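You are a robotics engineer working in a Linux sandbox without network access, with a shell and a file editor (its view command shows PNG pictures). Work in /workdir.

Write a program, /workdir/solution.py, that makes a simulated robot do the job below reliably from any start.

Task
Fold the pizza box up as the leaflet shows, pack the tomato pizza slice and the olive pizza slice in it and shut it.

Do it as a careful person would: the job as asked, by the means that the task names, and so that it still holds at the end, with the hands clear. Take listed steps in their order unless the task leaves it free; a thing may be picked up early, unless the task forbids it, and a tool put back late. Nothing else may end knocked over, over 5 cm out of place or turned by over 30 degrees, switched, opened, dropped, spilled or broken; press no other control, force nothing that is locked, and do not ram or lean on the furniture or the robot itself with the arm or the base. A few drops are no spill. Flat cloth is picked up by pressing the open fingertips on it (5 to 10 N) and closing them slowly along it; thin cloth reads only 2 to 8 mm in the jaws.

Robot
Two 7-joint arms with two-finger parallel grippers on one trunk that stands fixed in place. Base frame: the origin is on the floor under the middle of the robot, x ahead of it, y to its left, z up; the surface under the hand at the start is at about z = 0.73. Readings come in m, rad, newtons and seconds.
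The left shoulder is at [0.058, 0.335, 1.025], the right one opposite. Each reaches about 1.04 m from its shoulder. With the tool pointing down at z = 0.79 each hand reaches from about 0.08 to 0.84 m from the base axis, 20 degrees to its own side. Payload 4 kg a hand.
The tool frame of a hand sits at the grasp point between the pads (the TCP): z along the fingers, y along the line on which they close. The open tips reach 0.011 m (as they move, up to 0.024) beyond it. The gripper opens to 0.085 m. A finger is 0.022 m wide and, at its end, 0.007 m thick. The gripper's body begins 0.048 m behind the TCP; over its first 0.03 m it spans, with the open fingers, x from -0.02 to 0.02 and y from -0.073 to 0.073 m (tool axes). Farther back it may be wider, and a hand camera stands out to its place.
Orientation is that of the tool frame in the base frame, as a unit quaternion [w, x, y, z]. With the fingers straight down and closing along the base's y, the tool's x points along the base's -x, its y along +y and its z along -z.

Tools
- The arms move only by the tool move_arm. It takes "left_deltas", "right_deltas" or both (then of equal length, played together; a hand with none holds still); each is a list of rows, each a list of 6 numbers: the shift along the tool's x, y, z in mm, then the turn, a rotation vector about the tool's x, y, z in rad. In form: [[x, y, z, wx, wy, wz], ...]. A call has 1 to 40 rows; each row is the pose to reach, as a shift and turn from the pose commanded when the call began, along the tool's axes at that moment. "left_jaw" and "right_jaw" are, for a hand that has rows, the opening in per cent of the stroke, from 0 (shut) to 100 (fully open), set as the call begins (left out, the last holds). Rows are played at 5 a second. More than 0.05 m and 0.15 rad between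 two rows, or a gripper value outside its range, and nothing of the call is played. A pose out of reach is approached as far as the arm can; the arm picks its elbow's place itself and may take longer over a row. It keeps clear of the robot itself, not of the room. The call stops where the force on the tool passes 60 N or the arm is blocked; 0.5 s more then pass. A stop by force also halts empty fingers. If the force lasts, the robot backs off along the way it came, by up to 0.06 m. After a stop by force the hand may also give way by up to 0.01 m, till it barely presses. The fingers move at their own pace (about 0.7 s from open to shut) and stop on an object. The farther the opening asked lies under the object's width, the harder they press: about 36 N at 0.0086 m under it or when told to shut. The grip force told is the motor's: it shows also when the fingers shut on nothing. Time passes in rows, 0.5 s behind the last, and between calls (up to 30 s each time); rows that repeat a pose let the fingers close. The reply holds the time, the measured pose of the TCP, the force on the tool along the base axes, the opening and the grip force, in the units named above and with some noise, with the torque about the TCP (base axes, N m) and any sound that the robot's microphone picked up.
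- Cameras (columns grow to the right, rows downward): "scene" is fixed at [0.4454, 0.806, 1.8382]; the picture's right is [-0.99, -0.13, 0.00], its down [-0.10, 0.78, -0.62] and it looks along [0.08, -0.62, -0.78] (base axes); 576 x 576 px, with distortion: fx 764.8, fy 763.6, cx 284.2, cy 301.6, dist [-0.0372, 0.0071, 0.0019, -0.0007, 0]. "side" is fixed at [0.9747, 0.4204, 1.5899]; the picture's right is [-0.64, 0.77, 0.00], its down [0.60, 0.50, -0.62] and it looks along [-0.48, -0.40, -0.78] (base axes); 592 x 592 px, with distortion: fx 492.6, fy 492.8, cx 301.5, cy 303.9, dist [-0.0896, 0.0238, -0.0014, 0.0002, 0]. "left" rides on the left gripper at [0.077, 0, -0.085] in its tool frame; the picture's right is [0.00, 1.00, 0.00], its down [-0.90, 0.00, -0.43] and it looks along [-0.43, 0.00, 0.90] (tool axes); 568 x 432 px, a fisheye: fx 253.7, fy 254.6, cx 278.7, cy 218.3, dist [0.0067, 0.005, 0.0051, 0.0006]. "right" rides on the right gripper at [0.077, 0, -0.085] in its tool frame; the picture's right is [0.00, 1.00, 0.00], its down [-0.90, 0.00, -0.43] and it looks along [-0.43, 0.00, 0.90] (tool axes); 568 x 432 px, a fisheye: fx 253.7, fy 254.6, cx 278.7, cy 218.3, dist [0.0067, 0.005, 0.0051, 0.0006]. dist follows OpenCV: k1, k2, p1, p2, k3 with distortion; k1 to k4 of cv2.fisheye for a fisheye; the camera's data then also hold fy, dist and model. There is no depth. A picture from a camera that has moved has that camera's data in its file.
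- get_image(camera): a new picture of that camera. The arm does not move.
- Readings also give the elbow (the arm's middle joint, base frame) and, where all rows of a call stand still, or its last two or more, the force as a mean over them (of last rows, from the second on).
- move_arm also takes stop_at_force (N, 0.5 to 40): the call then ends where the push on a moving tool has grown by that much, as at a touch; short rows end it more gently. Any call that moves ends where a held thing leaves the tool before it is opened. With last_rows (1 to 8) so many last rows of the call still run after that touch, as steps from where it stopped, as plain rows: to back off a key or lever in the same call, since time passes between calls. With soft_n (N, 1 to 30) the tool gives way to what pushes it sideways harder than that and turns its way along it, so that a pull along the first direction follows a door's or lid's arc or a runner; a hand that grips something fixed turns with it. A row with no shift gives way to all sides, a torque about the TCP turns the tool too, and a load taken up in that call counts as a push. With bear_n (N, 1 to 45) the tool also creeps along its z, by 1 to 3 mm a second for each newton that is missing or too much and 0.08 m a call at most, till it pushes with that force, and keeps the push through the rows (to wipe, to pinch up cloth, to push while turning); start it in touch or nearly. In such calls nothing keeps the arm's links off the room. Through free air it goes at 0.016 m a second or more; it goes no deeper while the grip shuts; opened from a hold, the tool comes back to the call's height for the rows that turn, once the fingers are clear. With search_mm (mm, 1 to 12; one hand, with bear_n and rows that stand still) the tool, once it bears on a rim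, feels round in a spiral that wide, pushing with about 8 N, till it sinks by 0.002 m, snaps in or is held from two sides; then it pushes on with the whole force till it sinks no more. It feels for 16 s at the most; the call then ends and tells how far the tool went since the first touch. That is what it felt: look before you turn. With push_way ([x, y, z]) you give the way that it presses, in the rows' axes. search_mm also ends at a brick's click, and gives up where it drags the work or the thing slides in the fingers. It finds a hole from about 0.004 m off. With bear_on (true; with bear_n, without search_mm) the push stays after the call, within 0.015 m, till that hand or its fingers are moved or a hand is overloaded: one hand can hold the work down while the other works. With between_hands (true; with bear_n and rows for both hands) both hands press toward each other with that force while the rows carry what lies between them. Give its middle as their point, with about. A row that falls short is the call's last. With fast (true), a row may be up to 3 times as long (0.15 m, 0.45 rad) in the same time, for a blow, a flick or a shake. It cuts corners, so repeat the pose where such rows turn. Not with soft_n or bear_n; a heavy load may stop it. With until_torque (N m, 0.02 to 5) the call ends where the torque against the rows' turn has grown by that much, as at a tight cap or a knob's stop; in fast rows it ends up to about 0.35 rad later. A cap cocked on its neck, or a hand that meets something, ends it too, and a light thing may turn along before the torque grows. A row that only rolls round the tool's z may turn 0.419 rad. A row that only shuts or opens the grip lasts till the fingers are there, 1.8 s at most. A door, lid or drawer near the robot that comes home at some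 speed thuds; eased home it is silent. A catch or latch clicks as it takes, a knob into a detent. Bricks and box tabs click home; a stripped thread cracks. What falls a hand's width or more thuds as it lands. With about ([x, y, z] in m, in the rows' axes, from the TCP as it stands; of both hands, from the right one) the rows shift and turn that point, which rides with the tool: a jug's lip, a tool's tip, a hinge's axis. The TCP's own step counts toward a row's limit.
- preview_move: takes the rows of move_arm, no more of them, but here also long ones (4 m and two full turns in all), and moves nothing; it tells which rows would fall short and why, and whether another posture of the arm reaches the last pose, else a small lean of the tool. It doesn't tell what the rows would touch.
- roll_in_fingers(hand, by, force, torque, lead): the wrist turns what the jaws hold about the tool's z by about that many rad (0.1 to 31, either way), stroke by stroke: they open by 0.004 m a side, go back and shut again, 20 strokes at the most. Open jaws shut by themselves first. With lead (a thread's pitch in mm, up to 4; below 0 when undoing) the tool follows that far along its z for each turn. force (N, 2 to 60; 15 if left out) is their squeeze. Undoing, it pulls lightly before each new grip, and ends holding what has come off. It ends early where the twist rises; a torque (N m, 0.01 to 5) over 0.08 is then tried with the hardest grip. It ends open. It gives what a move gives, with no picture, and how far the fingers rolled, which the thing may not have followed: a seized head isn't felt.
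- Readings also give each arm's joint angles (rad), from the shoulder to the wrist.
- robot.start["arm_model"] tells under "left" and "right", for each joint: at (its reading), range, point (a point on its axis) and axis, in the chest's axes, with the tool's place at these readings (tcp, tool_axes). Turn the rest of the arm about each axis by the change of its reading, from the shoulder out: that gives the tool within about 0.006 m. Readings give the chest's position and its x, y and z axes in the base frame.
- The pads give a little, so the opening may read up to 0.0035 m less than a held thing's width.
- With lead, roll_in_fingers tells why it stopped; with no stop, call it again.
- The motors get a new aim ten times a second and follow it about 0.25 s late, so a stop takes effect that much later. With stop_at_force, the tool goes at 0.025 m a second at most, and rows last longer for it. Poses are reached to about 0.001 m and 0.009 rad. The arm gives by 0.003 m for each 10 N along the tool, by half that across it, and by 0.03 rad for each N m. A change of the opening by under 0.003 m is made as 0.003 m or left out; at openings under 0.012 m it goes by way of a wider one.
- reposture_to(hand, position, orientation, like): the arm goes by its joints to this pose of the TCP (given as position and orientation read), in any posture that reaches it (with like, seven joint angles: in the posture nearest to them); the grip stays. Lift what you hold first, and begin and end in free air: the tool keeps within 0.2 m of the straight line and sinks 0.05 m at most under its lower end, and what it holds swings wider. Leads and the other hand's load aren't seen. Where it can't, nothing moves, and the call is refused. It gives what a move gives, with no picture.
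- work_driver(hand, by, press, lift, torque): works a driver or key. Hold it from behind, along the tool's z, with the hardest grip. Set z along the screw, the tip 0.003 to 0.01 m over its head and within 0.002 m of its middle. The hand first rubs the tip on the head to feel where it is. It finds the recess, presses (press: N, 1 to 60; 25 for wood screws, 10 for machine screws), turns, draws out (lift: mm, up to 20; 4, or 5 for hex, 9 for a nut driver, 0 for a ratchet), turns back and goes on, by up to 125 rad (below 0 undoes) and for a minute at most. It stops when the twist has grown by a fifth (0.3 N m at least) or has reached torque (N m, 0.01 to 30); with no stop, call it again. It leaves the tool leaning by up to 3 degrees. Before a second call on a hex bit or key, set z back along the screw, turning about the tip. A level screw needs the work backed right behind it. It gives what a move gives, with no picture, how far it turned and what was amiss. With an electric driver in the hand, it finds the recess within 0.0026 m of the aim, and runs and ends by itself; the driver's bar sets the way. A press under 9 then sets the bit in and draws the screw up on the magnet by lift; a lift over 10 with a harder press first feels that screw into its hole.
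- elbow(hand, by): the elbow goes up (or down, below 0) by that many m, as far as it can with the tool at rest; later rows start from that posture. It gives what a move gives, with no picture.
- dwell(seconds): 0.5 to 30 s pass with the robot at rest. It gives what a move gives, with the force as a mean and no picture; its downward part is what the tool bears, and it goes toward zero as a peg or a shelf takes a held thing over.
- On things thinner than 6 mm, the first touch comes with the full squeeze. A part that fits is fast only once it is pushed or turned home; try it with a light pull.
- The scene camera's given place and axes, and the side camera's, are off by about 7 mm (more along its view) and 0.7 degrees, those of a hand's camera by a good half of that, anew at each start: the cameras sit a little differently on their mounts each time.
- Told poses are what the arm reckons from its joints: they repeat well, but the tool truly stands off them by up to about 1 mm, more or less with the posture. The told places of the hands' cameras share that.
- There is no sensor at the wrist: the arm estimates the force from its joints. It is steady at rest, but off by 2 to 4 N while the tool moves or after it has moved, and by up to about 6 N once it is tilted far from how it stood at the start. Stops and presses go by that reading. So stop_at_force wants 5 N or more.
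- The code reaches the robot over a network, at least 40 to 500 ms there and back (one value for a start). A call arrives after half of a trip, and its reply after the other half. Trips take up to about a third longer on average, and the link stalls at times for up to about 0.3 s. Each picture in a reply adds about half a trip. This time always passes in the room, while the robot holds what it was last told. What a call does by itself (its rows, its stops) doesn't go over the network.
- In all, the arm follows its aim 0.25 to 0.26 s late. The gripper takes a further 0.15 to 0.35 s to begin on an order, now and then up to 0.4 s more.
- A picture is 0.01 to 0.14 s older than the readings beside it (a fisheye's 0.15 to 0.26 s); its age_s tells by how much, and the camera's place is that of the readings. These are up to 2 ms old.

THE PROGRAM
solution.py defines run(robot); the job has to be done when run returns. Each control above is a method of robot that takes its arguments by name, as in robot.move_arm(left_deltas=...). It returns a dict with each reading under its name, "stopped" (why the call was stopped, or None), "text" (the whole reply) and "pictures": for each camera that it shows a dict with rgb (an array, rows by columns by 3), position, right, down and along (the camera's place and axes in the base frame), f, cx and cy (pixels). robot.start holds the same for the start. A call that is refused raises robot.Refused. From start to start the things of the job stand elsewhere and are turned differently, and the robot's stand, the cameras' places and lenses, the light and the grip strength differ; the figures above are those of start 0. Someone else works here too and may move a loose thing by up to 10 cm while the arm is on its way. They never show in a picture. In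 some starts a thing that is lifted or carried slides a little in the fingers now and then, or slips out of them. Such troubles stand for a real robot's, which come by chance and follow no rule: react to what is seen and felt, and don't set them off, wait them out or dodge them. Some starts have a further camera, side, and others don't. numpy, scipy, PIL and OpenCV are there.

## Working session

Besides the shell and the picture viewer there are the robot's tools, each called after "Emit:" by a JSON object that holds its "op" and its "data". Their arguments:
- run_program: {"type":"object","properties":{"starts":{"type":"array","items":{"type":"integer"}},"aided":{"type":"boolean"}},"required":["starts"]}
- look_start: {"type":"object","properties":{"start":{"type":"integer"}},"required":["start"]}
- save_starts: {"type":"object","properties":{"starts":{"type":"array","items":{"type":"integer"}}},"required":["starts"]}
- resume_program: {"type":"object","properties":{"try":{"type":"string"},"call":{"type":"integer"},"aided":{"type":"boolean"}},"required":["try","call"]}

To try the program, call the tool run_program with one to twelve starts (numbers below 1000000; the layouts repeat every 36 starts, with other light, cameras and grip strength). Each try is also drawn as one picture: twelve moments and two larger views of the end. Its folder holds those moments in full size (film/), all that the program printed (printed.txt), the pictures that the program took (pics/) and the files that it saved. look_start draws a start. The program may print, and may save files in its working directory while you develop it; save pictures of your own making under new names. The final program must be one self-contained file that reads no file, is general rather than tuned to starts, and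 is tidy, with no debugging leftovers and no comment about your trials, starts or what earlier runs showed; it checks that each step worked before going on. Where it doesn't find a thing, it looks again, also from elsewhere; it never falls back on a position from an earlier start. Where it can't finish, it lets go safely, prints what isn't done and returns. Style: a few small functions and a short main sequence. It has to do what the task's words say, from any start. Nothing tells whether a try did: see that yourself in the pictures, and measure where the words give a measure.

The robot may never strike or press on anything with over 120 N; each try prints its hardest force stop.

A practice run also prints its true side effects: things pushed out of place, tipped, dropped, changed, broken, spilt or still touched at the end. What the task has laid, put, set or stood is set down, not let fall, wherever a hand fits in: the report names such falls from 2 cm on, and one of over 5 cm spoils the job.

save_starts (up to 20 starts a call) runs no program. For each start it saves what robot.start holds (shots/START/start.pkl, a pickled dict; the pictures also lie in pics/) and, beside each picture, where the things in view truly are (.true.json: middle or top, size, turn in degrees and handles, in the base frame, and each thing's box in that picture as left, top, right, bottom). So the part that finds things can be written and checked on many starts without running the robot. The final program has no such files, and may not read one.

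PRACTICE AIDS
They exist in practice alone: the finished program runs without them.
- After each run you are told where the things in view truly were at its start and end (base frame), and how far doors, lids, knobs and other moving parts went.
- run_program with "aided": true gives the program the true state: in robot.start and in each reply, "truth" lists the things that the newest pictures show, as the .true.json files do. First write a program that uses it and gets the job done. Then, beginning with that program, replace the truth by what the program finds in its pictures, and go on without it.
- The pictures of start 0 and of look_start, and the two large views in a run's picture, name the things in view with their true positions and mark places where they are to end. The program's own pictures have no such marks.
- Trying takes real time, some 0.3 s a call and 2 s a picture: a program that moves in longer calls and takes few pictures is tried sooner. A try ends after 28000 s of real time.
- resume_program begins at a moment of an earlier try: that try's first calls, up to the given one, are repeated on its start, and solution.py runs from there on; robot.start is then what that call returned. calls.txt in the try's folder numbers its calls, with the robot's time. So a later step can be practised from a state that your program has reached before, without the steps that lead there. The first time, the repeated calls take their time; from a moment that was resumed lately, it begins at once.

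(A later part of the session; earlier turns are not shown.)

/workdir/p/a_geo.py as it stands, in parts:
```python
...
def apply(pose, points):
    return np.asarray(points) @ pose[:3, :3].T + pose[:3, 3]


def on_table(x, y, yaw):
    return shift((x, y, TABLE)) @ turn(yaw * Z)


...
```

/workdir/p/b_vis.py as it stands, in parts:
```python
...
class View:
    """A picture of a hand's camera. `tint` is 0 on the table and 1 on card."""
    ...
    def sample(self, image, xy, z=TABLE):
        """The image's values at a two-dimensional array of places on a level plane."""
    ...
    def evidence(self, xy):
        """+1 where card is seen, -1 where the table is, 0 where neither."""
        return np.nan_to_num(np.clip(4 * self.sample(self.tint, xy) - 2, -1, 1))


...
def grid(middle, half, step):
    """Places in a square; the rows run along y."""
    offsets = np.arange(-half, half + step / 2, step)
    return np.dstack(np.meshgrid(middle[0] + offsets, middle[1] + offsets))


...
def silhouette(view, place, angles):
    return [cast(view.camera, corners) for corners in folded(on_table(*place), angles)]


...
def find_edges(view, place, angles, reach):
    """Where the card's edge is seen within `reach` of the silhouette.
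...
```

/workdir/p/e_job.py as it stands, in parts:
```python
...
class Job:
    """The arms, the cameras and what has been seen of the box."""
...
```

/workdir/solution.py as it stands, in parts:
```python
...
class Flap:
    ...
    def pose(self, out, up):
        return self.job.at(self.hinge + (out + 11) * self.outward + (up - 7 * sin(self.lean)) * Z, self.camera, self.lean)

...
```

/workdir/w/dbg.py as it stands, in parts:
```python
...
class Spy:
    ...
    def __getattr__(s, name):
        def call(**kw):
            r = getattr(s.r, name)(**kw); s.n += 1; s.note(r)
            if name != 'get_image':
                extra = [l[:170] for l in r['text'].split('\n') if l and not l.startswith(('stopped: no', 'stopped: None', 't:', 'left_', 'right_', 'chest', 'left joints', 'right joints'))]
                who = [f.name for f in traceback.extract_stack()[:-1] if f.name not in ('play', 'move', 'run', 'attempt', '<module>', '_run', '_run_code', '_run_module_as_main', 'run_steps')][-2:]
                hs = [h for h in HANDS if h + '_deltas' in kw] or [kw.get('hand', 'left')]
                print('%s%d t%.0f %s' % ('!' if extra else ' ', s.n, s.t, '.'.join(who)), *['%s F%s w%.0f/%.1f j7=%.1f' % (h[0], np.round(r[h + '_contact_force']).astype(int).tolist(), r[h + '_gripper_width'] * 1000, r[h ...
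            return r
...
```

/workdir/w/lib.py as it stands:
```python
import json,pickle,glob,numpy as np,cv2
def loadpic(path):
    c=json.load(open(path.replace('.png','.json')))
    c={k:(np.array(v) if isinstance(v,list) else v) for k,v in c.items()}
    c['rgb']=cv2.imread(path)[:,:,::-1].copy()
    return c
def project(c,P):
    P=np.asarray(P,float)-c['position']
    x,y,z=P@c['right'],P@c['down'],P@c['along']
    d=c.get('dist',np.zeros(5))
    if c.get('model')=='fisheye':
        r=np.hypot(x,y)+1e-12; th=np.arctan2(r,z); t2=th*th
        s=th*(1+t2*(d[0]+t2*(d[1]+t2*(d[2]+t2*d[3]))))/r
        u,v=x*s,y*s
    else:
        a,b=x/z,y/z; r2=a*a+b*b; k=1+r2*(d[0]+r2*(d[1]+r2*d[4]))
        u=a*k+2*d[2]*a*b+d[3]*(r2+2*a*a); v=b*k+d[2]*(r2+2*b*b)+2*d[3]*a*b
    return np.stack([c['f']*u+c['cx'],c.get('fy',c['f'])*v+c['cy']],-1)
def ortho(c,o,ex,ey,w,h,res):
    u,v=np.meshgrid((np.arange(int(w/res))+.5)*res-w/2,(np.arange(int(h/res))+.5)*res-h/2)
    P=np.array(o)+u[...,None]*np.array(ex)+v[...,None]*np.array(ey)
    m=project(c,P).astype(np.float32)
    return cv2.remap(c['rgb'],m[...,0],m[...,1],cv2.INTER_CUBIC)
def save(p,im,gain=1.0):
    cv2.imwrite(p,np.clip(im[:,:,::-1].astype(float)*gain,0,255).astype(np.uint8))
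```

```bash
cd /workdir; cut -c1-250 runs/048_start55/log.txt | sed -n 1,200p
```

```text
 1 t1 survey.survey l F[1, -2, 0] w0/21.6 j7=2.6 r F[0, 0, 0] w0/21.9 j7=2.5 box[417, -125, 731, 165, 0] tomato[478, 149, 751, 307, 1] olive[412, 95, 752, 312, 1] board[445, 122, 737, 219, 1] leaflet[692, -134, 863, 274, 0] 
 2 t3 survey.reposture l F[1, 0, 0] w0/28.0 j7=2.2  
 3 t5 survey.reposture r F[-1, 2, 2] w0/25.1 j7=2.7  
 6 t16 survey.reposture l F[0, 1, 0] w0/27.8 j7=-0.5  
 7 t25 survey.reposture r F[1, 0, 0] w0/25.2 j7=-0.2  
-  slices [([480.0, 151.0, 127.0], 1.53), ([412.0, 97.0, 133.0], 1.25)]
-  slices [([479.0, 151.0, 127.0], 1.5), ([412.0, 97.0, 132.0], 1.2)]
-9 survey [ 418.1 -125.2  164.9] err [ 1.1 -0.2  0.2] 732/741 
-  edge 178.0 board 10.744423019325936 {'left': array([ 0.7,  3.1, -0.8,  0.1, -0.2, -0.1]), 'right': array([-0.9,  1.1, -1.8, -0.2,  0. ,  0.3])}
#STEP laying out the blank call 9 t25
 10 t30 pull_from_under.travel l F[-1, -2, 2] w0/28.1 j7=0.3 r F[-1, 0, 2] w0/25.9 j7=0.0  
 11 t32 lay_out.pull_from_under l F[-2, -2, 1] w0/28.2 j7=0.3 r F[0, 1, 1] w0/25.6 j7=0.1  
 12 t33 lay_out.pull_from_under l F[-1, -3, 6] w0/27.9 j7=0.3 r F[-4, -1, 23] w0/25.5 j7=0.1  
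 13 t37 lay_out.pull_from_under l F[-1, -5, 4] w0/25.0 j7=0.3 r F[-1, 9, 22] w0/25.5 j7=0.3 box[421, -225, 731, 162, 0] 
 14 t39 look.lift l F[0, 0, 0] w0/28.2 j7=0.4 r F[-1, 2, 1] w0/25.3 j7=0.3 box[420, -228, 731, 162, 0] 
 15 t41 look.travel l F[0, 0, 1] w0/28.3 j7=-0.8 r F[0, 0, 1] w0/25.4 j7=-0.1  
-17 see lr [ 421.3 -228.6  162.1] err [ 1.1 -0.7  0. ] 390 
 18 t46 drag.travel l F[-1, -2, 2] w0/27.7 j7=-0.7 r F[-1, 1, 2] w0/26.0 j7=0.7  
 19 t47 lay_out.drag l F[1, -2, 0] w0/28.0 j7=-0.7 r F[-1, 0, 2] w0/25.5 j7=0.7  
 20 t48 lay_out.drag l F[-2, 0, 12] w0/28.2 j7=-0.7 r F[-2, 1, 17] w0/24.9 j7=0.7  
 21 t52 lay_out.drag l F[5, 0, 9] w0/28.2 j7=-0.9 r F[-7, 0, 16] w0/25.7 j7=0.7 box[356, -248, 731, 179, 0] 
 22 t54 look.lift l F[-1, 0, -1] w0/28.4 j7=-1.0 r F[-1, 0, 0] w0/25.1 j7=0.7  
 23 t56 look.travel l F[-1, -2, -1] w0/28.1 j7=-0.9 r F[0, 0, 1] w0/25.6 j7=0.2  
-25 see lr [ 356.6 -248.   179.4] err [ 0.6 -0.3  0.1] 360 
#STEP the near side call 25 t56
 26 t60 hold.travel l F[0, -1, 0] w0/27.8 j7=-1.3 r F[-1, -1, 1] w0/25.4 j7=1.0  
 28 t62 fold_side.hold r F[-2, 0, 2] w0/25.4 j7=1.1  
 29 t64 hold.bear r F[1, -2, 30] w0/25.6 j7=1.1  
 30 t66 seat.go l F[0, 1, 2] w0/28.1 j7=-1.3  
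 31 t67 seat.go l F[-13, 1, 2] w0/24.8 j7=-1.2  
 32 t70 rise.go l F[0, -1, 0] w0/28.3 j7=-1.2 nside=4 
 33 t72 seat.go l F[0, 0, 0] w0/28.1 j7=-1.3  
 34 t73 seat.go l F[-14, -2, 0] w0/24.8 j7=-1.2  
 35 t76 rise.go l F[-12, -1, 0] w0/24.6 j7=-1.2 nside=25 
 36 t78 seat.go l F[0, 0, 0] w0/28.3 j7=-1.3 nside=7 
 37 t79 seat.go l F[-13, -2, 2] w0/24.8 j7=-1.2  
 38 t82 rise.go l F[-7, 0, 5] w0/24.6 j7=-1.2 nside=50 
 39 t85 fold.go l F[-8, 4, 12] w0/25.1 j7=-1.1 nside=149 nbear=-20 nfear=-20 
 40 t96 fold.wait l F[-4, 1, 5] w0/24.7 j7=-1.1 nside=156 nbear=-54 nfear=-54 
 41 t99 fold.go l F[-1, -1, 2] w0/27.8 j7=-1.2 nside=93 nbear=-28 nfear=-28 
 42 t100 look.lift l F[0, 1, -2] w0/28.2 j7=-1.2 r F[-1, 0, 0] w0/25.5 j7=0.9  
 43 t103 look.travel l F[-2, -2, -1] w0/28.3 j7=-1.0 r F[-1, 2, 1] w0/25.6 j7=0.4  
-45 see lr [ 357.8 -248.3  179.3] err [ 0.8 -0.6 -0.2] 351 nside 93/93 
#STEP the far side call 45 t103
 46 t110 hold.travel l F[-1, 0, 3] w0/28.2 j7=1.6 r F[0, 0, 2] w0/25.4 j7=2.3  
 48 t113 fold_side.hold l F[0, 1, 0] w0/28.1 j7=1.7  
 49 t115 hold.bear l F[-4, 8, 30] w0/27.9 j7=1.7  
 50 t117 seat.go r F[0, 1, 2] w0/25.4 j7=2.2  
 51 t118 seat.go r F[12, 0, 0] w0/24.6 j7=2.1  
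 52 t121 rise.go r F[0, 1, 2] w0/25.4 j7=2.2 fside=4 
 53 t123 seat.go r F[0, 1, 2] w0/25.9 j7=2.2  
 54 t124 seat.go r F[11, 1, 1] w0/25.5 j7=2.1  
 55 t127 rise.go r F[8, 1, 2] w0/24.5 j7=2.2 fside=29 box[356, -251, 731, 179, 0] 
 56 t128 seat.go r F[0, 1, 3] w0/25.0 j7=2.2 fside=10 
 57 t130 seat.go r F[9, 1, 2] w0/24.8 j7=2.1 fside=13 
 58 t131 seat.go r F[10, 1, 2] w0/24.8 j7=2.1  
 59 t134 rise.go r F[4, 1, 1] w0/24.8 j7=2.2 fside=53 
 60 t137 fold.go r F[5, -1, 16] w0/24.6 j7=2.0 fside=149 fbear=-20 ffear=-20 
 61 t148 fold.wait l F[-4, 4, 28] w0/27.7 j7=1.7 fside=156 fbear=-54 ffear=-54 
 62 t151 fold.go r F[-2, 0, 0] w0/25.7 j7=2.2 fside=93 fbear=-28 ffear=-28 
 63 t152 look.lift l F[0, 1, -1] w0/27.9 j7=1.5 r F[-2, 1, 0] w0/25.4 j7=2.3  
 64 t159 look.travel l F[0, -1, 0] w0/28.4 j7=-1.0 r F[1, 2, 0] w0/25.8 j7=0.4  
*66 see lr [ 359.9 -250.4  178.2] err [ 3.9 -0.4 -0.5] 304 fside 96/93 
#STEP the far back ear call 66 t159
 67 t163 hold.travel l F[-2, -2, -1] w0/28.8 j7=-0.4 r F[0, 1, 1] w0/25.2 j7=-0.1  
 69 t165 fold_ear.hold l F[-2, 0, 0] w0/28.3 j7=-0.3  
 70 t167 hold.bear l F[-6, 9, 30] w0/27.8 j7=-0.3  
 71 t170 fold_ear.sweep r F[-2, 1, 2] w0/25.2 j7=-0.1 fbear=-25 
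 72 t176 fold_ear.sweep r F[-1, 1, 2] w0/25.5 j7=-0.3 fside=86 fbear=158 
 73 t178 fold_ear.sweep r F[0, 1, 1] w0/25.3 j7=-0.3 fbear=88 
 74 t180 look.lift l F[0, 0, -2] w0/27.9 j7=-0.4 r F[-1, 0, 1] w0/25.9 j7=-0.2  
 75 t182 look.travel l F[0, 0, 2] w0/28.3 j7=-1.0 r F[0, 1, 1] w0/25.8 j7=0.4  
*77 see lr [ 366.4 -252.   176.8] err [ 9.6 -0.6 -1.7] 254 fbear 90/87 
#STEP the near back ear call 77 t182
 78 t187 hold.travel l F[0, 1, 0] w0/28.3 j7=-1.2 r F[-1, 0, 1] w0/25.1 j7=0.9  
*79 confirm [-7.7  0.3  1.7] 72
 80 t190 fold_ear.hold r F[-1, 1, 2] w0/25.7 j7=1.0  
 81 t192 hold.bear r F[-5, 1, 29] w0/25.7 j7=1.0  
 82 t194 fold_ear.sweep l F[-2, -3, 23] w0/27.7 j7=-1.2 bwall=8 nside=96 box[357, -252, 743, 179, 8] 
 83 t200 fold_ear.sweep l F[1, -1, 1] w0/28.1 j7=-1.1 bwall=-0 nside=93 nbear=-16 box[357, -251, 731, 179, 0] 
 84 t202 fold_ear.sweep l F[-2, -2, -1] w0/28.4 j7=-1.0  
 85 t204 look.lift l F[0, -1, 1] w0/28.0 j7=-1.0 r F[-2, 1, 0] w0/25.2 j7=0.9  
 86 t206 look.travel l F[0, -2, -1] w0/27.9 j7=-1.0 r F[0, 0, 0] w0/25.7 j7=0.4  
*88 see lr [ 365.8 -251.9  176.9] err [ 9.  -0.5 -1.5] 272 nbear 32/-16 
 89 t211 hold.travel l F[0, 0, 1] w0/27.9 j7=-1.2 r F[-1, 0, 1] w0/25.7 j7=0.9  
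*90 confirm [-7.3 -0.3  1.6] 81
 91 t214 fold_ear.hold r F[-1, 1, 0] w0/25.9 j7=1.0  
 92 t216 hold.bear r F[-4, 0, 28] w0/25.0 j7=1.0  
 93 t217 fold_ear.sweep l F[-2, -1, 1] w0/28.1 j7=-1.2  
!94 t221 fold_ear.sweep l F[-1, 1, 1] w0/28.0 j7=-1.1 bwall=-4 lid=3 nbear=38 fside=91 box[410, -236, 732, 166, 1] ['stops so far: 1, the hardest at 60 N', 'stopped in row 15 (right hand): the force on the tool passed its limit at 60 N (the readings 
the near back ear: stopped in row 15 (right hand): the force on the tool passed its limit at 60 N (the readings are from after the stop); the commanded pose is now the measured one
!95 t222 look.lift l F[0, -1, 2] w0/28.3 j7=-1.1 r F[-2, 0, -1] w0/25.1 j7=0.9 nbear=25 box[414, -234, 732, 166, 1] ['stops so far: 1, the hardest at 60 N']
!96 t224 look.travel l F[0, -2, -1] w0/27.5 j7=-1.0 r F[0, 0, 1] w0/25.4 j7=0.4  ['stops so far: 1, the hardest at 60 N']
*98 see lr [ 419.8 -235.5  164.7] err [ 6.2 -1.1 -0.9] 339 nbear 27/25 
!99 t229 hold.travel l F[-1, 0, 1] w0/27.7 j7=-1.0 r F[-2, -1, 2] w0/24.9 j7=0.9  ['stops so far: 1, the hardest at 60 N']
!101 t232 fold_ear.hold r F[0, 0, 1] w0/25.2 j7=1.0  ['stops so far: 1, the hardest at 60 N']
!102 t234 hold.bear r F[-4, 0, 30] w0/24.9 j7=1.0  ['stops so far: 1, the hardest at 60 N']
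!103 t236 fold_ear.sweep l F[-1, 0, 1] w0/28.0 j7=-1.0  ['stops so far: 1, the hardest at 60 N']
!104 t243 fold_ear.sweep l F[0, -2, 0] w0/27.7 j7=-0.8 nside=83 nbear=158 box[440, -233, 732, 160, 0] ['stops so far: 1, the hardest at 60 N']
!105 t245 fold_ear.sweep l F[-1, -1, 1] w0/28.1 j7=-0.8 nbear=90 ['stops so far: 1, the hardest at 60 N']
!106 t246 look.lift l F[-1, -2, -2] w0/28.4 j7=-0.8 r F[-2, -1, -1] w0/25.7 j7=0.8 ffear=-21 box[437, -235, 732, 160, 1] ['stops so far: 1, the hardest at 60 N']
!107 t248 look.travel l F[1, 0, -1] w0/28.2 j7=-0.9 r F[-1, 0, -1] w0/25.7 j7=0.3  ['stops so far: 1, the hardest at 60 N']
-109 see lr [ 438.2 -235.5  159.6] err [ 0.8 -0.7 -0.2] 373 nbear 90/89 
#STEP the near front ear call 109 t248
!110 t252 hold.travel l F[1, -2, 0] w0/28.0 j7=-0.6 r F[-2, 0, 1] w0/25.1 j7=0.7  ['stops so far: 1, the hardest at 60 N']
!112 t255 fold_ear.hold r F[-2, 0, 1] w0/25.6 j7=0.9  ['stops so far: 1, the hardest at 60 N']
!113 t257 hold.bear r F[-2, -2, 29] w0/25.4 j7=0.9 bwall=0 lid=-0 ['stops so far: 1, the hardest at 60 N']
!114 t259 fold_ear.sweep l F[-2, 1, 5] w0/26.5 j7=-0.6 nfear=-23 ['stops so far: 2, the hardest at 61 N', 'stopped in row 4 (left hand): the force on the tool passed its limit at 61 N (the readings are from after the stop); the commanded pose is now 
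the near front ear: stopped in row 4 (left hand): the force on the tool passed its limit at 61 N (the readings are from after the stop); the commanded pose is now the measured one
!115 t260 look.lift l F[0, -2, 0] w0/28.0 j7=-0.6 r F[-1, -1, -1] w0/25.7 j7=0.7  ['stops so far: 2, the hardest at 61 N']
!116 t263 look.travel l F[0, -1, 2] w0/27.5 j7=-0.9 r F[-2, 2, 1] w0/24.9 j7=0.3  ['stops so far: 2, the hardest at 61 N']
-118 see lr [ 438.6 -235.3  159.6] err [ 0.8 -0.4  0.1] 346 nfear 102/-22 
!119 t268 hold.travel l F[-1, -2, 1] w0/27.7 j7=-0.6 r F[-1, 0, -1] w0/25.7 j7=0.7  ['stops so far: 2, the hardest at 61 N']
!121 t270 fold_ear.hold r F[0, 0, 1] w0/25.4 j7=0.9  ['stops so far: 2, the hardest at 61 N']
!122 t272 hold.bear r F[-5, -2, 28] w0/25.4 j7=0.9  ['stops so far: 2, the hardest at 61 N']
!123 t274 fold_ear.sweep l F[-12, 14, 54] w0/24.6 j7=-0.6  ['stops so far: 2, the hardest at 61 N']
!124 t275 fold_ear.sweep l F[-3, 0, 7] w0/24.9 j7=-0.6 nside=74 nfear=-7 ['stops so far: 3, the hardest at 62 N', 'stopped in row 2 (left hand): the force on the tool passed its limit at 62 N (the readings are from after the stop); the commanded pose
the near front ear: stopped in row 2 (left hand): the force on the tool passed its limit at 62 N (the readings are from after the stop); the commanded pose is now the measured one
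!125 t277 look.lift l F[-2, -1, 0] w0/28.3 j7=-0.6 r F[-1, -1, 0] w0/25.8 j7=0.7 nfear=-11 ['stops so far: 3, the hardest at 62 N']
!126 t280 look.travel l F[-1, -1, 2] w0/28.2 j7=-0.9 r F[0, 2, 0] w0/25.7 j7=0.3  ['stops so far: 3, the hardest at 62 N']
-128 see lr [ 439.  -235.8  159.6] err [ 1.  -0.4  0. ] 360 nfear 102/-11 
!129 t284 hold.travel l F[0, -2, 0] w0/27.6 j7=-0.6 r F[-2, -1, 0] w0/25.6 j7=0.7  ['stops so far: 3, the hardest at 62 N']
!131 t286 fold_ear.hold r F[-2, -1, 2] w0/24.9 j7=0.9  ['stops so far: 3, the hardest at 62 N']
!132 t288 hold.bear r F[-3, -2, 30] w0/25.5 j7=0.9  ['stops so far: 3, the hardest at 62 N']
!133 t290 fold_ear.sweep l F[-4, 1, 8] w0/28.3 j7=-0.6  ['stops so far: 4, the hardest at 62 N', 'stopped in row 4 (left hand): the force on the tool passed its limit at 60 N (the readings are from after the stop); the commanded pose is now the measu
the near front ear: stopped in row 4 (left hand): the force on the tool passed its limit at 60 N (the readings are from after the stop); the commanded pose is now the measured one
!134 t292 look.lift l F[-1, -1, 0] w0/28.4 j7=-0.6 r F[-1, -1, 1] w0/25.5 j7=0.6  ['stops so far: 4, the hardest at 62 N']
!135 t294 look.travel l F[0, 0, 0] w0/27.9 j7=-0.9 r F[-1, 2, 0] w0/25.3 j7=0.3  ['stops so far: 4, the hardest at 62 N']
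-137 see lr [ 439.1 -236.   159.6] err [ 1.1 -0.4  0. ] 351 nfear 113/-13 
Not done: the near front ear did not work
#END call 137 t294 {'fwall': 0, 'wtop': 0, 'iwall': 0, 'bwall': -1, 'lid': 1, 'flap': 1, 'nside': 77, 'nwing': 1, 'nbear': 89, 'nfear': -13, 'fside': 91, 'fwing': 1, 'fbear': 87, 'ffear': -21}
```

```bash
cd /workdir; sed -i "s/'chest', 'left joints'/'chest', 'stops so far', 'left joints'/" w/dbg.py; cat > w/lg.sh <<'EOF'
#!/bin/bash
# lg.sh RUN [pattern]: the log without the quiet lines and without grip / joint readings
f=$(ls -d /workdir/runs/$1*/log.txt | head -1)
sed -E "s/\['stops so far[^']*'\]//; s/'stops so far[^']*', //; s/ j7=[-0-9.]+//g; s/ w0\/[0-9.]+//g; s/\(the readings.*//; s/; the commanded pose.*//" $f | grep -E "${2:-.}" | cut -c1-${3:-200}
EOF
chmod +x w/lg.sh; for r in 044_start40 044_start55 044_start64 044_start89 043_start40; do echo $r; w/lg.sh $r 'fold\.(go|wait)|sweep|STEP' | head -40; done; grep -n "flap.fold(job.angles\[f\"{side} side" runs/044_start40/solution.py runs/043_start40/solution.py
```

```text
044_start40
#STEP laying out the blank call 9 t27
#STEP the near side call 17 t40
 29 t64 fold.go l F[-5, 2, 9] nside=146 nbear=-14 nfear=-14 
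 30 t75 fold.wait l F[-3, 1, 6] nside=150 nbear=-28 nfear=-28 
 31 t78 fold.go l F[-1, 0, 1] nside=89 nbear=-13 nfear=-13 
#STEP the far side call 35 t81
 47 t110 fold.go r F[3, -1, 7] fside=147 fbear=-15 ffear=-15 
 48 t120 fold.wait l F[-5, 3, 28] fside=150 fbear=-28 ffear=-28 
 49 t123 fold.go r F[-2, -1, 0] fside=89 fbear=-13 ffear=-13 
#STEP the far back ear call 53 t131
 58 t140 fold_ear.sweep r F[-1, 1, 0]  
 59 t146 fold_ear.sweep r F[-2, 0, 0] fside=85 fbear=152 
 60 t148 fold_ear.sweep r F[1, 0, 0] fbear=83 
#STEP the near back ear call 64 t152
 69 t162 fold_ear.sweep l F[-1, 1, 1]  
 70 t168 fold_ear.sweep l F[0, 1, 0] nside=84 nbear=150 
 71 t170 fold_ear.sweep l F[0, 1, 1] nbear=82 
#STEP the near front ear call 75 t174
 80 t183 fold_ear.sweep l F[-1, 1, 1]  
 81 t189 fold_ear.sweep l F[0, 1, 1] nfear=152 
 82 t191 fold_ear.sweep l F[-1, 1, 0] nfear=83 
#STEP the far front ear call 86 t195
 91 t204 fold_ear.sweep l F[0, 0, 1]  
 92 t210 fold_ear.sweep l F[0, 1, 2] ffear=153 
 93 t212 fold_ear.sweep l F[-1, 1, 0] ffear=84 
 102 t225 fold_ear.sweep l F[-1, 2, 1]  
 103 t231 fold_ear.sweep l F[-1, 1, 0] ffear=153 
 104 t233 fold_ear.sweep l F[-1, 1, 1] ffear=88 
#STEP the front wall call 108 t237
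#STEP the inner wall call 125 t282
044_start55
#STEP laying out the blank call 9 t25
044_start64
#STEP laying out the blank call 9 t24
#STEP the near side call 25 t44
 42 t74 fold.go l F[-3, 3, 8] nside=144 nbear=-10 nfear=-10 
 43 t85 fold.wait l F[-2, 2, 6] nside=147 nbear=-23 nfear=-23 
 44 t88 fold.go l F[2, 0, 0] nside=88 nbear=-10 nfear=-10 
#STEP the far side call 48 t91
 59 t115 fold.go r F[6, 1, 7] fside=146 fbear=-14 ffear=-14 
 60 t125 fold.wait l F[-3, 8, 29] fside=150 fbear=-28 ffear=-28 box[401, -308, 731, 181, 0] 
 61 t129 fold.go r F[0, 3, -2] fside=89 fbear=-13 ffear=-13 
#STEP the far back ear call 65 t136
 70 t144 fold_ear.sweep r F[0, 0, -1]  
 71 t150 fold_ear.sweep r F[1, 0, -2] fside=84 fbear=156 
 72 t152 fold_ear.sweep r F[1, 2, -1] fbear=84 
#STEP the near back ear call 76 t155
044_start89
#STEP laying out the blank call 9 t24
#STEP the near side call 33 t61
 45 t82 fold.go l F[-7, 0, 7] nside=147 nbear=-15 nfear=-15 box[507, -50, 731, 181, 0] 
 46 t92 fold.wait l F[-5, 0, 5] nside=150 nbear=-28 nfear=-28 
 47 t95 fold.go l F[0, -1, -3] nside=89 nbear=-13 nfear=-13 
#STEP the far side call 51 t98
 65 t128 fold.go r F[6, 0, 7] fside=145 fbear=-12 ffear=-12 
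 66 t139 fold.wait l F[-8, 0, 30] fside=150 fbear=-28 ffear=-28 
 67 t142 fold.go r F[0, -1, -2] fside=89 fbear=-12 ffear=-12 
#STEP the far back ear call 71 t150
 76 t159 fold_ear.sweep r F[1, 0, 1]  
 77 t165 fold_ear.sweep r F[-1, -1, 1] fside=84 fbear=150 
 78 t166 fold_ear.sweep r F[2, 1, -1] fbear=81 
#STEP the near back ear call 82 t170
 87 t179 fold_ear.sweep l F[1, 0, 0]  
 88 t186 fold_ear.sweep l F[1, -1, -1] nside=83 nbear=143 
 89 t188 fold_ear.sweep l F[-1, 0, 0] nbear=79 
#STEP the near front ear call 93 t191
 110 t211 fold_ear.sweep l F[0, -1, 0] nside=80 nfear=-8 
 111 t217 fold_ear.sweep l F[2, 0, -1] nside=86 nfear=150 
 112 t218 fold_ear.sweep l F[-2, -2, -1] nfear=81 
043_start40
#STEP laying out the blank call 9 t27
    print('#STEP', step.name, 'call', job.robot.n, 't%.0f' % job.robot.t); pickle.dump(state(job), open('state_%d.pkl' % job.robot.n, 'wb'))
runs/044_start40/solution.py:706:    flap.fold(job.angles[f"{side} side"], 154)
runs/043_start40/solution.py:706:    flap.fold(job.angles[f"{side} side"], 154)
```

```bash
cd /workdir; w/lg.sh 048_start63; cat runs/048_start63/printed.txt; w/lg.sh 048_start64 '^[^ ]|=|\[[0-9]{3}' ;  w/lg.sh 048_start89 '^[^ ]|=|\[[0-9]{3}'
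```

```text
 1 t1 survey.survey l F[-1, -1, -2] r F[0, 0, 0] box[493, -160, 731, 39, 0] tomato[411, 230, 750, 179, 0] olive[410, 316, 750, 184, 0] board[411, 273, 736, 91, 0] 
 2 t3 survey.reposture l F[0, 0, -1]  
 3 t4 survey.reposture r F[1, -1, 0]  
 6 t14 survey.reposture l F[0, -1, -1]  
 7 t23 survey.reposture r F[2, -1, 0]  
-  slices [([411.0, 229.0, -1.0], 1.41), ([410.0, 315.0, 3.0], 1.22)]
-  slices [([410.0, 229.0, -1.0], 1.31), ([410.0, 316.0, 3.0], 1.18)]
-9 survey [ 492.4 -161.7   38.5] err [-0.6 -1.3 -0.1] 584/602 
-  edge 276.0 board 178.91333682844723 {'left': array([ 0.4,  1.9, -8.8,  0.4,  0.1, -0. ]), 'right': array([ 1. , -1.4, -3.9, -0.1, -0.5,  0.3])}
#STEP laying out the blank call 9 t23
 10 t28 drag.travel l F[1, -2, 1] r F[1, 2, 1]  
 11 t29 lay_out.drag l F[1, -2, 1] r F[1, 0, 0]  
 12 t30 lay_out.drag l F[-2, 1, 14] r F[-1, 0, 14]  
 13 t35 lay_out.drag l F[0, 4, 11] r F[0, 4, 12] box[531, -321, 731, 38, 0] 
 14 t36 look.lift l F[1, -4, -1] r F[1, -1, 0]  
 15 t38 look.travel l F[0, -1, 0] r F[1, -1, 0]  
-17 see lr [ 529.6 -322.7   38.3] err [-0.8 -0.9  0. ] 294 
 18 t41 drag.travel l F[2, -1, 0] r F[2, 1, 0]  
 19 t42 lay_out.drag l F[1, -2, -1] r F[1, 0, 1]  
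 20 t43 lay_out.drag l F[-4, 1, 11] r F[-1, 0, 13]  
 21 t47 lay_out.drag l F[5, 4, 11] r F[-3, -4, 10] box[576, -277, 731, 73, 0] 
 22 t48 look.lift l F[0, -2, -2] r F[2, 0, -1]  
!23 t52 look.travel l F[0, -2, -2] r F[2, 0, -1]  ['left hand out of reach, approached as far as the arm can: row 6 (row 6: joint 4 at its end (1 is at the shoulder); short by 0.008 m and 0.017 rad)']
!24 t53 look.travel l F[0, -2, -1] r F[1, 0, 0]  ['left hand out of reach, approached as far as the arm can: row 2 (row 2: joint 4 at its end (1 is at the shoulder); short by 0.004 m and 0.017 rad)']
laying out the blank: the left hand cannot reach
 25 t54 look.lift l F[0, -2, -1] r F[1, 0, 0]  
!26 t55 look.travel l F[-1, -2, -2] r F[1, -1, 0]  ['left hand out of reach, approached as far as the arm can: row 2 (row 2: joint 4 at its end (1 is at the shoulder); short by 0.004 m and 0.017 rad)'
!27 t56 look.travel l F[-2, -2, -2] r F[1, 0, 0]  ['left hand out of reach, approached as far as the arm can: row 2 (row 2: joint 4 at its end (1 is at the shoulder); short by 0.004 m and 0.017 rad)']
Not done: the left hand cannot reach
#END call 27 t56 {'fwall': 0, 'wtop': 0, 'iwall': 0, 'bwall': 0, 'lid': 0, 'flap': 0, 'nside': 0, 'nwing': 0, 'nbear': 0, 'nfear': 0, 'fside': 0, 'fwing': 0, 'fbear': 0, 'ffear': 0}
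 1 t2 survey.survey l F[1, -1, 1] r F[2, 2, -3] box[401, -299, 731, 187, 0] tomato[401, 97, 750, 55, 0] olive[473, 50, 750, 60, 0] leaflet[724, -328, 863, 257, 0] board[437, 73, 736, 327, 0] 
-  slices [([401.0, 95.0, 55.0], 1.47), ([473.0, 47.0, 60.0], 1.27)]
-  slices [([401.0, 95.0, 55.0], 1.43), ([473.0, 48.0, 60.0], 1.26)]
-9 survey [ 400.6 -299.2  187.3] err [-0.4 -0.6 -0. ] 689/689 
-  edge 226.0 board -42.67121320206935 {'left': array([ 3.6,  2.9,  0.6, -0.6, -0.4,  0.3]), 'right': array([ 5.1,  0.8,  0.9, -0. , -0.2, -0.3])}
#STEP laying out the blank call 9 t24
 13 t33 lay_out.drag l F[-3, 2, 11] r F[7, 1, 9] box[402, -305, 731, 182, 0] 
-17 see lr [ 401.7 -305.1  181.4] err [ 0.2 -0.7 -0.2] 384 
#STEP the near side call 17 t36
 24 t47 rise.go l F[-8, 0, -1] nside=16 
 25 t48 seat.go l F[1, 0, 0] nside=0 
 28 t53 rise.go l F[1, 1, 1] nside=7 
-35 see lr [ 401.8 -305.   181.2] err [-1.2 -1.5  0.1] 322 nside 0/7 
 43 t83 rise.go l F[-6, 0, 1] nside=25 
 44 t84 seat.go l F[1, 0, 0] nside=8 
 46 t88 rise.go l F[-4, 1, 3] nside=47 box[405, -303, 731, 181, 0] 
 47 t91 fold.go l F[-9, 5, 11] nside=149 nbear=-20 nfear=-20 
 48 t102 fold.wait l F[-4, 1, 4] nside=158 nbear=-62 nfear=-62 
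 49 t104 fold.go l F[2, 0, 1] nside=94 nbear=-33 nfear=-33 
-53 see lr [ 404.6 -305.1  180.7] err [-0.4 -1.7  0. ] 327 nside 95/94 
#STEP the far side call 53 t107
 57 t117 hold.bear l F[-2, 10, 29] box[406, -306, 731, 181, 0] 
 60 t123 rise.go r F[4, 2, -1] fside=5 
 63 t129 rise.go r F[10, 3, -1] fside=28 box[403, -308, 731, 180, 0] 
 64 t130 seat.go r F[2, 2, -1] fside=9 
 66 t133 rise.go r F[8, 2, -1] fside=51 
 67 t136 fold.go r F[7, 1, 13] fside=149 fbear=-20 ffear=-21 
 68 t147 fold.wait l F[-2, 5, 29] fside=158 fbear=-60 ffear=-60 
 69 t149 fold.go r F[1, 1, -4] fside=94 fbear=-32 ffear=-32 
*73 see lr [ 408.3 -307.6  179.2] err [ 5.1 -1.2 -1.1] 355 fside 99/94 
#STEP the far back ear call 73 t157
 78 t166 fold_ear.sweep r F[1, 0, 40] fside=83 fbear=-28 
 79 t172 fold_ear.sweep r F[0, -1, 4] fside=159 fbear=-64 ffear=-65 box[409, -307, 731, 182, 0] 
 80 t174 fold_ear.sweep r F[1, 3, 0] fside=95 fbear=-32 ffear=-35 
*84 see lr [ 411.8 -307.5  181.4] err [ 4.2 -1.2 -0.7] 363 fbear 90/-32 
#STEP the near back ear call 84 t178
 89 t186 fold_ear.sweep l F[-1, -1, 11] bwall=5 nside=90 nbear=-29 box[408, -307, 739, 182, 5] 
 90 t193 fold_ear.sweep l F[2, 0, 0] bwall=-0 nside=94 nbear=-12 box[408, -306, 731, 182, 0] 
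-95 see lr [ 410.2 -306.8  181.6] err [ 2.4 -0.5 -0.5] 339 nbear 0/-12 
 101 t213 fold_ear.sweep l F[2, 0, 0] nbear=4 box[412, -305, 731, 181, 0] 
*106 see lr [ 415.9 -305.2  180.5] err [ 3.9 -0.2 -0.7] 342 nbear 0/4 
 112 t232 fold_ear.sweep l F[2, 0, 1] box[418, -303, 732, 180, 0] 
*117 see lr [ 422.9 -304.2  179.1] err [ 4.9 -1.  -0.9] 346 nbear 0/3 
Not done: the near back ear did not work
#END call 117 t238 {'fwall': 1, 'wtop': 0, 'iwall': 0, 'bwall': -2, 'lid': 2, 'flap': 0, 'nside': 94, 'nwing': 1, 'nbear': 3, 'nfear': -33, 'fside': 94, 'fwing': 1, 'fbear': -32, 'ffear': -35}
 1 t1 survey.survey l F[0, 0, -1] r F[0, 1, 1] box[572, -18, 731, 207, 0] tomato[582, 353, 750, 4, 0] olive[591, 268, 750, 9, 0] board[586, 310, 736, 276, 0] 
-  slices [([584.0, 357.0, 5.0], 1.46), ([593.0, 271.0, 10.0], 1.24)]
-  slices [([584.0, 356.0, 5.0], 1.41), ([593.0, 270.0, 9.0], 1.18)]
-9 survey [572.6 -18.5 206.9] err [ 0.6 -0.3 -0.2] 682/700 
-  edge 326.0 board 211.88862096052802 {'left': array([-1.9, -2.7, -1.3, -0.3, -0. ,  0.3]), 'right': array([ 1.9, -4. ,  2.3, -0.4,  0.2,  0.1])}
#STEP laying out the blank call 9 t24
 13 t36 lay_out.drag l F[-1, 3, 9] r F[8, -1, 12] box[500, -54, 731, 182, 0] 
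-17 see lr [498.1 -54.7 181.1] err [ 0.1 -0.  -0.1] 336 
#STEP the near side call 17 t40
 25 t53 rise.go l F[-11, 2, -1] nside=19 
 26 t54 seat.go l F[0, 0, 1] nside=3 
 29 t59 rise.go l F[-6, 0, 2] nside=49 box[503, -53, 731, 181, 0] 
 30 t62 fold.go l F[-7, 4, 13] nside=149 nbear=-20 nfear=-20 
 31 t73 fold.wait l F[-3, 0, 6] nside=156 nbear=-53 nfear=-53 
 32 t75 fold.go l F[1, -1, -2] nside=93 nbear=-28 nfear=-28 
-36 see lr [502.6 -54.5 180.7] err [ 0.8 -0.9 -0.2] 339 nside 93/92 
#STEP the far side call 36 t79
 37 t86 hold.travel l F[-2, -1, 3] r F[1, 0, 0] leaflet[916, -60, 863, 281, 0] 
 44 t96 rise.go r F[1, 0, 0] fside=4 box[500, -55, 731, 180, 0] 
 46 t99 seat.go r F[12, 2, 1] fside=8 
 47 t101 rise.go r F[10, 0, 0] fside=30 
 48 t102 seat.go r F[0, 0, -1] fside=10 
 49 t104 seat.go r F[12, 3, 1] fside=14 
 50 t106 rise.go r F[5, 1, 0] fside=53 
 51 t109 fold.go r F[7, 0, 10] fside=147 fbear=-16 ffear=-16 
 52 t120 fold.wait l F[-5, 2, 30] fside=154 fbear=-43 ffear=-44 
 53 t123 fold.go r F[1, 0, -2] fside=91 fbear=-20 ffear=-20 
-57 see lr [500.  -56.9 179.1] err [ 1.  -0.5 -0.1] 268 fside 91/91 
#STEP the far back ear call 57 t131
 62 t139 fold_ear.sweep r F[1, 0, 0] fbear=-17 
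 63 t145 fold_ear.sweep r F[0, -2, 0] fside=85 fbear=150 
 64 t147 fold_ear.sweep r F[2, 0, 0] fbear=82 
-68 see lr [500.5 -57.4 179. ] err [ 0.7 -0.8 -0.1] 311 fbear 79/82 
#STEP the near back ear call 68 t150
 73 t158 fold_ear.sweep l F[1, 0, 0] nbear=-23 
 74 t164 fold_ear.sweep l F[1, -2, 0] nside=86 nbear=151 
 75 t166 fold_ear.sweep l F[-1, -1, -1] nbear=83 
-79 see lr [501.2 -57.2 179. ] err [ 1.2 -0.6 -0.2] 313 nbear 86/83 
#STEP the near front ear call 79 t169
!84 t177 fold_ear.sweep l F[-2, 1, 6] nside=82 nfear=-23 ['stopped in row 4 (left hand): the force on the tool passed its limit at 69 N 
the near front ear: stopped in row 4 (left hand): the force on the tool passed its limit at 69 N 
!85 t178 look.lift l F[0, -1, -2] r F[2, -2, -3]  
!86 t180 look.travel l F[1, -1, -1] r F[1, 1, -1]  
-88 see lr [502.3 -57.7 179.1] err [ 1.3 -0.7 -0.3] 319 nfear 82/-23 
!89 t183 hold.travel l F[1, -1, 1] r F[1, -2, -1]  
!91 t185 fold_ear.hold r F[1, -1, 0]  
!92 t186 hold.bear r F[-5, -5, 30]  
!93 t188 fold_ear.sweep l F[-1, 1, 7]  ['stopped in row 4 (left hand): the force on the tool passed its limit at 67 N 
the near front ear: stopped in row 4 (left hand): the force on the tool passed its limit at 67 N 
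!94 t189 look.lift l F[0, -1, -2] r F[3, 0, -1]  
!95 t192 look.travel l F[0, -1, -1] r F[1, -2, -1]  
-97 see lr [503.3 -58.1 179. ] err [ 1.3 -0.7 -0.2] 309 nfear 47/-22 
!98 t194 hold.travel l F[2, -1, 1] r F[1, -1, -1]  
!100 t196 fold_ear.hold r F[2, -2, 0]  
!101 t198 hold.bear r F[-5, -6, 30] box[503, -57, 731, 179, 0] 
!102 t200 fold_ear.sweep l F[-2, 1, 8]  ['stopped in row 4 (left hand): the force on the tool passed its limit at 67 N 
the near front ear: stopped in row 4 (left hand): the force on the tool passed its limit at 67 N 
!103 t201 look.lift l F[0, -1, -3] r F[2, 0, -2]  
!104 t203 look.travel l F[0, 0, 0] r F[1, 1, 0]  
-106 see lr [504.6 -58.5 179.1] err [ 1.4 -0.9 -0. ] 319 nfear 81/-22 
Not done: the near front ear did not work
#END call 106 t203 {'fwall': 0, 'wtop': 0, 'iwall': 0, 'bwall': 0, 'lid': 0, 'flap': 0, 'nside': 81, 'nwing': 0, 'nbear': 83, 'nfear': -22, 'fside': 85, 'fwing': 0, 'fbear': 82, 'ffear': -20}
```

```bash
cd /workdir; ls w; cat w/tv3.py 2>/dev/null | head -60; ls runs/048_start89/pics | sed -n 1,60p | tr '\n' ' '
```

```text
a.png
b.png
chk.py
core.py
cstat.py
dbg.py
dry.py
e1.py
e2.py
e3.py
e4.py
e5.py
e6.py
e7.py
e8.py
ed.py
kin.py
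lay.py
leaf.py
lg.sh
lib.py
m_scene_0.png
m_scene_1.png
m_scene_2.png
m_side_0.png
m_side_1.png
m_side_2.png
mk.py
mont.py
off.py
ov.py
q.py
st.py
summ.py
t1.py
tv.py
tv2.py
tv3.py
tv4.py
tv5.py
tv6.py
tv7.py
exec(open('w/tv.py').read().split("if __name__")[0])
ims=[]
for s in (46,55,63,68,125):
    fs=sorted(f for f in glob.glob(f'runs/041_start{s}/pics/*.png') if '000_' not in f); t0=time.time()
    pics=[(f.split('_')[-1][:-4],loadpic(f)) for f in fs]
    views=[View(h,p,np.zeros(6),table_tint(p)) for (h,p) in pics]
    place=search_box(views[:2],np.array([450,-150,0]),{},range(0,360,4))
    p2,_,m,res=fit_box(views,place,{},True)
    Yg,Xg=np.meshgrid(np.arange(-220,390,0.5),np.arange(-160,160,0.5))
    xy=apply(on_table(*p2),np.dstack([Xg,Yg,0*Xg]))[...,:2]
    for v in views:
        im=v.sample(v.rgb,xy,TABLE+1.5).mean(2); ims.append(im/np.nanmedian(im[200:440,300:600]))
im=np.nanmedian(ims,0); cv2.imwrite('w/a.png',np.clip(np.nan_to_num(im-0.6)*300,0,255))
from scipy.signal import find_peaks
pr=np.nanmean(im[np.r_[270:370]],0); print(Yg[0][find_peaks(-pr,prominence=0.03)[0]])
pr=np.nanmean(im[np.r_[60:120,520:580]],0); print(Yg[0][find_peaks(-pr,prominence=0.03)[0]])
pr=np.nanmean(im[:,300:600],1); print(Xg[:,0][find_peaks(-pr,prominence=0.03)[0]])
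pr=np.nanmean(im[:,900:1000],1); print(Xg[:,0][find_peaks(-pr,prominence=0.03)[0]])
000_left.json 000_left.png 000_right.json 000_right.png 000_scene.json 000_scene.png 000_side.json 000_side.png 005_left.json 005_left.png 006_right.json 006_right.png 011_left.json 011_left.png 012_right.json 012_right.png 021_left.json 021_left.png 022_right.json 022_right.png 025_left.json 025_left.png 046_left.json 046_left.png 047_right.json 047_right.png 050_right.json 050_right.png 074_left.json 074_left.png 075_right.json 075_right.png 077_right.json 077_right.png 087_left.json 087_left.png 088_right.json 088_right.png 090_left.json 090_left.png 100_left.json 100_left.png 101_right.json 101_right.png 103_left.json 103_left.png 110_left.json 110_left.png 111_right.json 111_right.png 114_left.json 114_left.png 120_left.json 120_left.png 121_right.json 121_right.png 124_left.json 124_left.png 130_left.json 130_left.png 
```

```bash
cd /workdir; cat w/tv.py | head -50; cat w/tv7.py | head -70; head -20 runs/048_start89/calls.txt; python3 - <<'EOF'
import cv2,numpy as np
d='/workdir/runs/048_start89/pics/'
ims=[cv2.imread(d+f) for f in ('110_left.png','111_right.png')]
cv2.imwrite('/workdir/w/a.png',cv2.resize(np.hstack(ims),None,fx=1.4,fy=1.4))
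EOF
```

```text
import sys,time; sys.path.insert(0,'w')
from lay import truth,loadpic,glob
exec(open('p/a_geo.py').read()); exec(open('p/b_vis.py').read()); exec(open('p/c_vis.py').read())
np.set_printoptions(precision=2,suppress=True,linewidth=200)
def draw(views,place,angles,path='w/a.png',half=340,step=1.0):
    out=[]
    for v in views:
        pl=grid(apply(on_table(*place),85*Y),half,step); im=np.nan_to_num(v.sample(v.rgb,pl)); im=np.ascontiguousarray(np.clip(im*220/np.percentile(im,97),0,255).astype(np.uint8)[:,:,::-1])
        for poly in silhouette(v,place,angles): cv2.polylines(im,[np.int32((poly-pl[0,0])/step*16)],True,(0,0,255),1,cv2.LINE_AA,4)
        w,n,e=find_edges(v,place,angles,5)
        for q in apply(v.camera,e): cv2.circle(im,tuple(np.int32((q[:2]-pl[0,0])/step)),1,(255,0,0),-1)
        out.append(im[::-1][:,int(half*0.3/step):-int(half*0.3/step)])
    if path: cv2.imwrite(path,np.hstack(out))
    return np.hstack(out)
if __name__=='__main__':
  for s in (46,55,63,68,125):
    fs=sorted(f for f in glob.glob(f'runs/041_start{s}/pics/*.png') if '000_' not in f); t0=time.time()
    pics=[(f.split('_')[-1][:-4],loadpic(f)) for f in fs]
    wh=[table_tint(p) for h,p in pics]
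    views=[View(h,p,np.zeros(6),w) for (h,p),w in zip(pics,wh)]
    place=search_box(views[:2],np.array([450,-150,0]),{},range(0,360,4)); t1=time.time()
    b=truth(s%36)['pizza box']; tr=np.array([b['centre'][0]*1000,b['centre'][1]*1000,b['yaw']%360])
    p2,_,m,res=fit_box(views,place,{},True)
    print(s,np.round(wh,2),place-tr,p2-tr,m['left'],m['right'],len(res),np.median(res).round(2),(res<1.5).mean().round(2),'%.1f %.1f'%(t1-t0,time.time()-t1))
    for v in views: r=fit_box([v],p2+[4,-3,1],{}); print('     ',r[0]-tr,len(r[3]),np.median(r[3]).round(2))
    if s==55: draw(views,p2,{})
exec(open('w/tv.py').read().split("if __name__")[0])
bm=best_match; SC=[]
def best_match(*a): r=bm(*a); SC.append(round(float(r[0]),2)); return r
for s in range(36):
    T=truth(s); p=loadpic(f'shots/{s}/pics/000_left.png'); v=View('left',p,np.zeros(6),table_tint(p)); SC.clear()
    p2=loadpic(f'shots/{s}/pics/000_right.png'); v2=View('right',p2,np.zeros(6),table_tint(p2))
    o=[]
    for x in find_slices(v,(480,100),400):
        n=min(('tomato','olive'),key=lambda n:np.linalg.norm(np.array(T[n+' pizza slice']['centre'][:2])*1000-x.place[:2])); t=T[n+' pizza slice']
        d=(x.place[:2]-np.array(t['centre'][:2])*1000)@turn(t['yaw']*Z)[:2,:2]
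        o+=[n[0],d.round(),wrap(x.place[2]-t['yaw'],-90,180),'%.2f'%x.redness]
    sc=SC[::3]
    b=T['pizza box']; pl=search_box([v,v2],np.array([450,-150,0]),{},range(0,360,4))
    print(s,*o,sc,'edge',table_edge([v,v2],-150),pl-[b['centre'][0]*1000,b['centre'][1]*1000,b['yaw']%360])
1 1.3 s move_arm
2 3.8 s reposture_to
3 5.5 s reposture_to
4 5.6 s get_image
5 5.9 s get_image
6 15.2 s reposture_to
7 24.3 s reposture_to
8 24.4 s get_image
9 24.7 s get_image
10 28.1 s move_arm
11 29.4 s move_arm
12 30.4 s move_arm
13 36.3 s move_arm
14 37.7 s move_arm
15 39.7 s move_arm
16 39.9 s get_image
17 40.2 s get_image
18 43.0 s move_arm
19 43.2 s get_image
20 44.7 s move_arm
```

View /workdir/w/a.png

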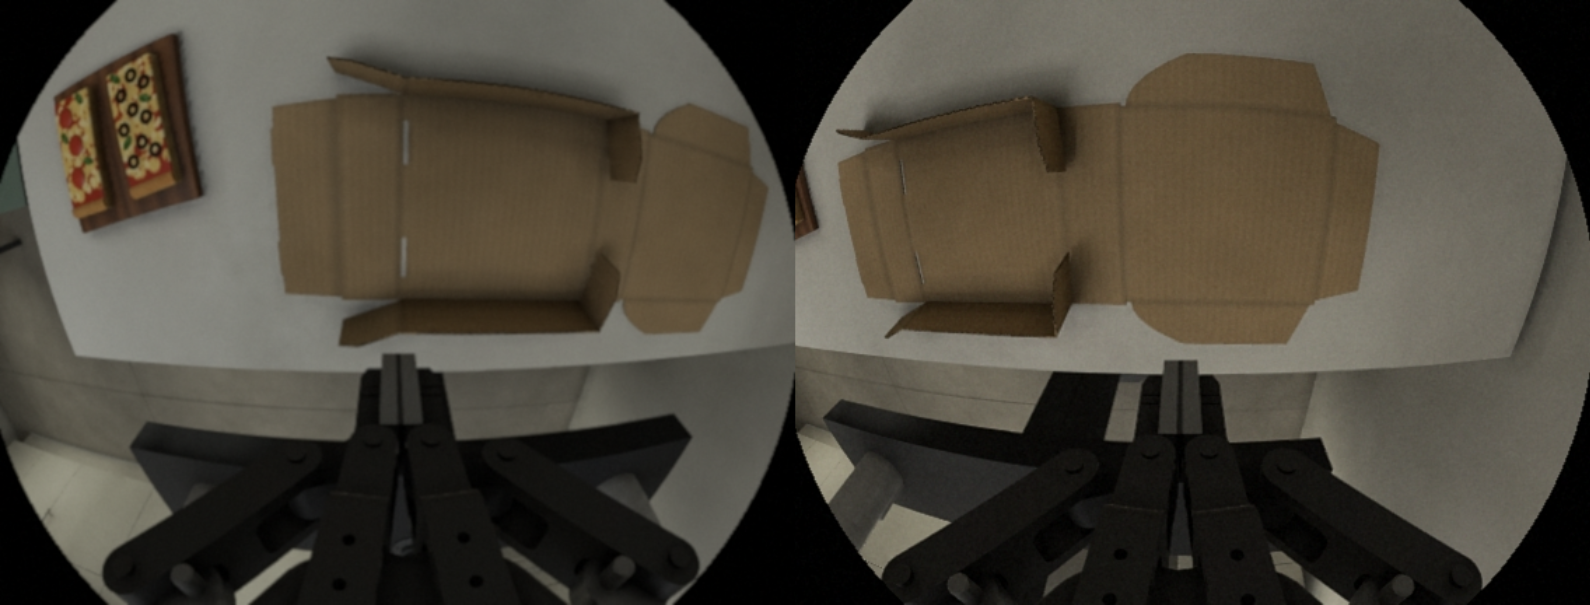

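```bash
cd /workdir; cat > w/rp.py <<'EOF'
"""replay of recorded looks: from rp import *; for rec in looks('048_start89'): ..."""
import sys,time,glob,pickle; sys.path.insert(0,'/workdir/w')
from lay import truth,loadpic
for _f in sorted(glob.glob('/workdir/p/*.py')): exec(compile(open(_f).read(),_f,'exec'))
np.set_printoptions(precision=1,suppress=True,linewidth=200)
abbr = lambda n: ''.join(w[0] if i < len(n.split()) - 1 else w[:4] for i, w in enumerate(n.split()))
def pictures(run):
    d=f'/workdir/runs/{run}'
    calls=[int(l.split()[0]) for l in open(d+'/calls.txt') if 'get_image' in l]
    fs=sorted((f for f in glob.glob(d+'/pics/*.png') if '/000_' not in f),key=lambda f:int(f.split('/')[-1].split('_')[0]))
    return dict(zip(calls[::-1],fs[::-1]))
def looks(run):
    P=pictures(run)
    for r in pickle.load(open(f'/workdir/runs/{run}/sees.pkl','rb')):
        b=r['before']; r['files']=[P[r['n']+1+i] for i in range(len(r['hands']))]
        r['views']=lambda r=r,b=b:[View(h,loadpic(f),b['mounts'][h],b['whites'][h]) for h,f in zip(r['hands'],r['files'])]
        yield r
def mkjob(b):
    j=Job.__new__(Job); j.__dict__.update(pickle.loads(pickle.dumps(b))); return j
def draw(views,place,angles,path='/workdir/w/a.png',half=340,step=1.0,ev=False):
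    out=[]
    for v in views:
        pl=grid(apply(on_table(*place),85*Y),half,step); im=np.nan_to_num(v.sample(v.rgb,pl)); im=np.clip(im*220/np.percentile(im,97),0,255)
        if ev: im=np.dstack([v.evidence(pl)*100+128]*3)
        im=np.ascontiguousarray(im.astype(np.uint8)[:,:,::-1])
        for poly in silhouette(v,place,angles): cv2.polylines(im,[np.int32((poly-pl[0,0])/step*16)],True,(0,0,255),1,cv2.LINE_AA,4)
        w,n,e=find_edges(v,place,angles,5)
        for q in apply(v.camera,e): cv2.circle(im,tuple(np.int32((q[:2]-pl[0,0])/step)),1,(255,0,0),-1)
        out.append(im[::-1][:,int(half*0.3/step):-int(half*0.3/step)])
    if path: cv2.imwrite(path,np.hstack(out))
    return np.hstack(out)
EOF
python3 - <<'EOF'
import sys; sys.path.insert(0,'/workdir/w')
from rp import *
r=[r for r in looks('048_start89') if r['n']==86][0]
V=r['views'](); A={k:v or 0 for k,v in r['angles'].items()}
a=draw(V,r['truth'],A,None); b=draw(V,r['truth'],A,None,ev=True); cv2.imwrite('/workdir/w/a.png',np.hstack([a,b]))
EOF
```

```text
(no output)
```

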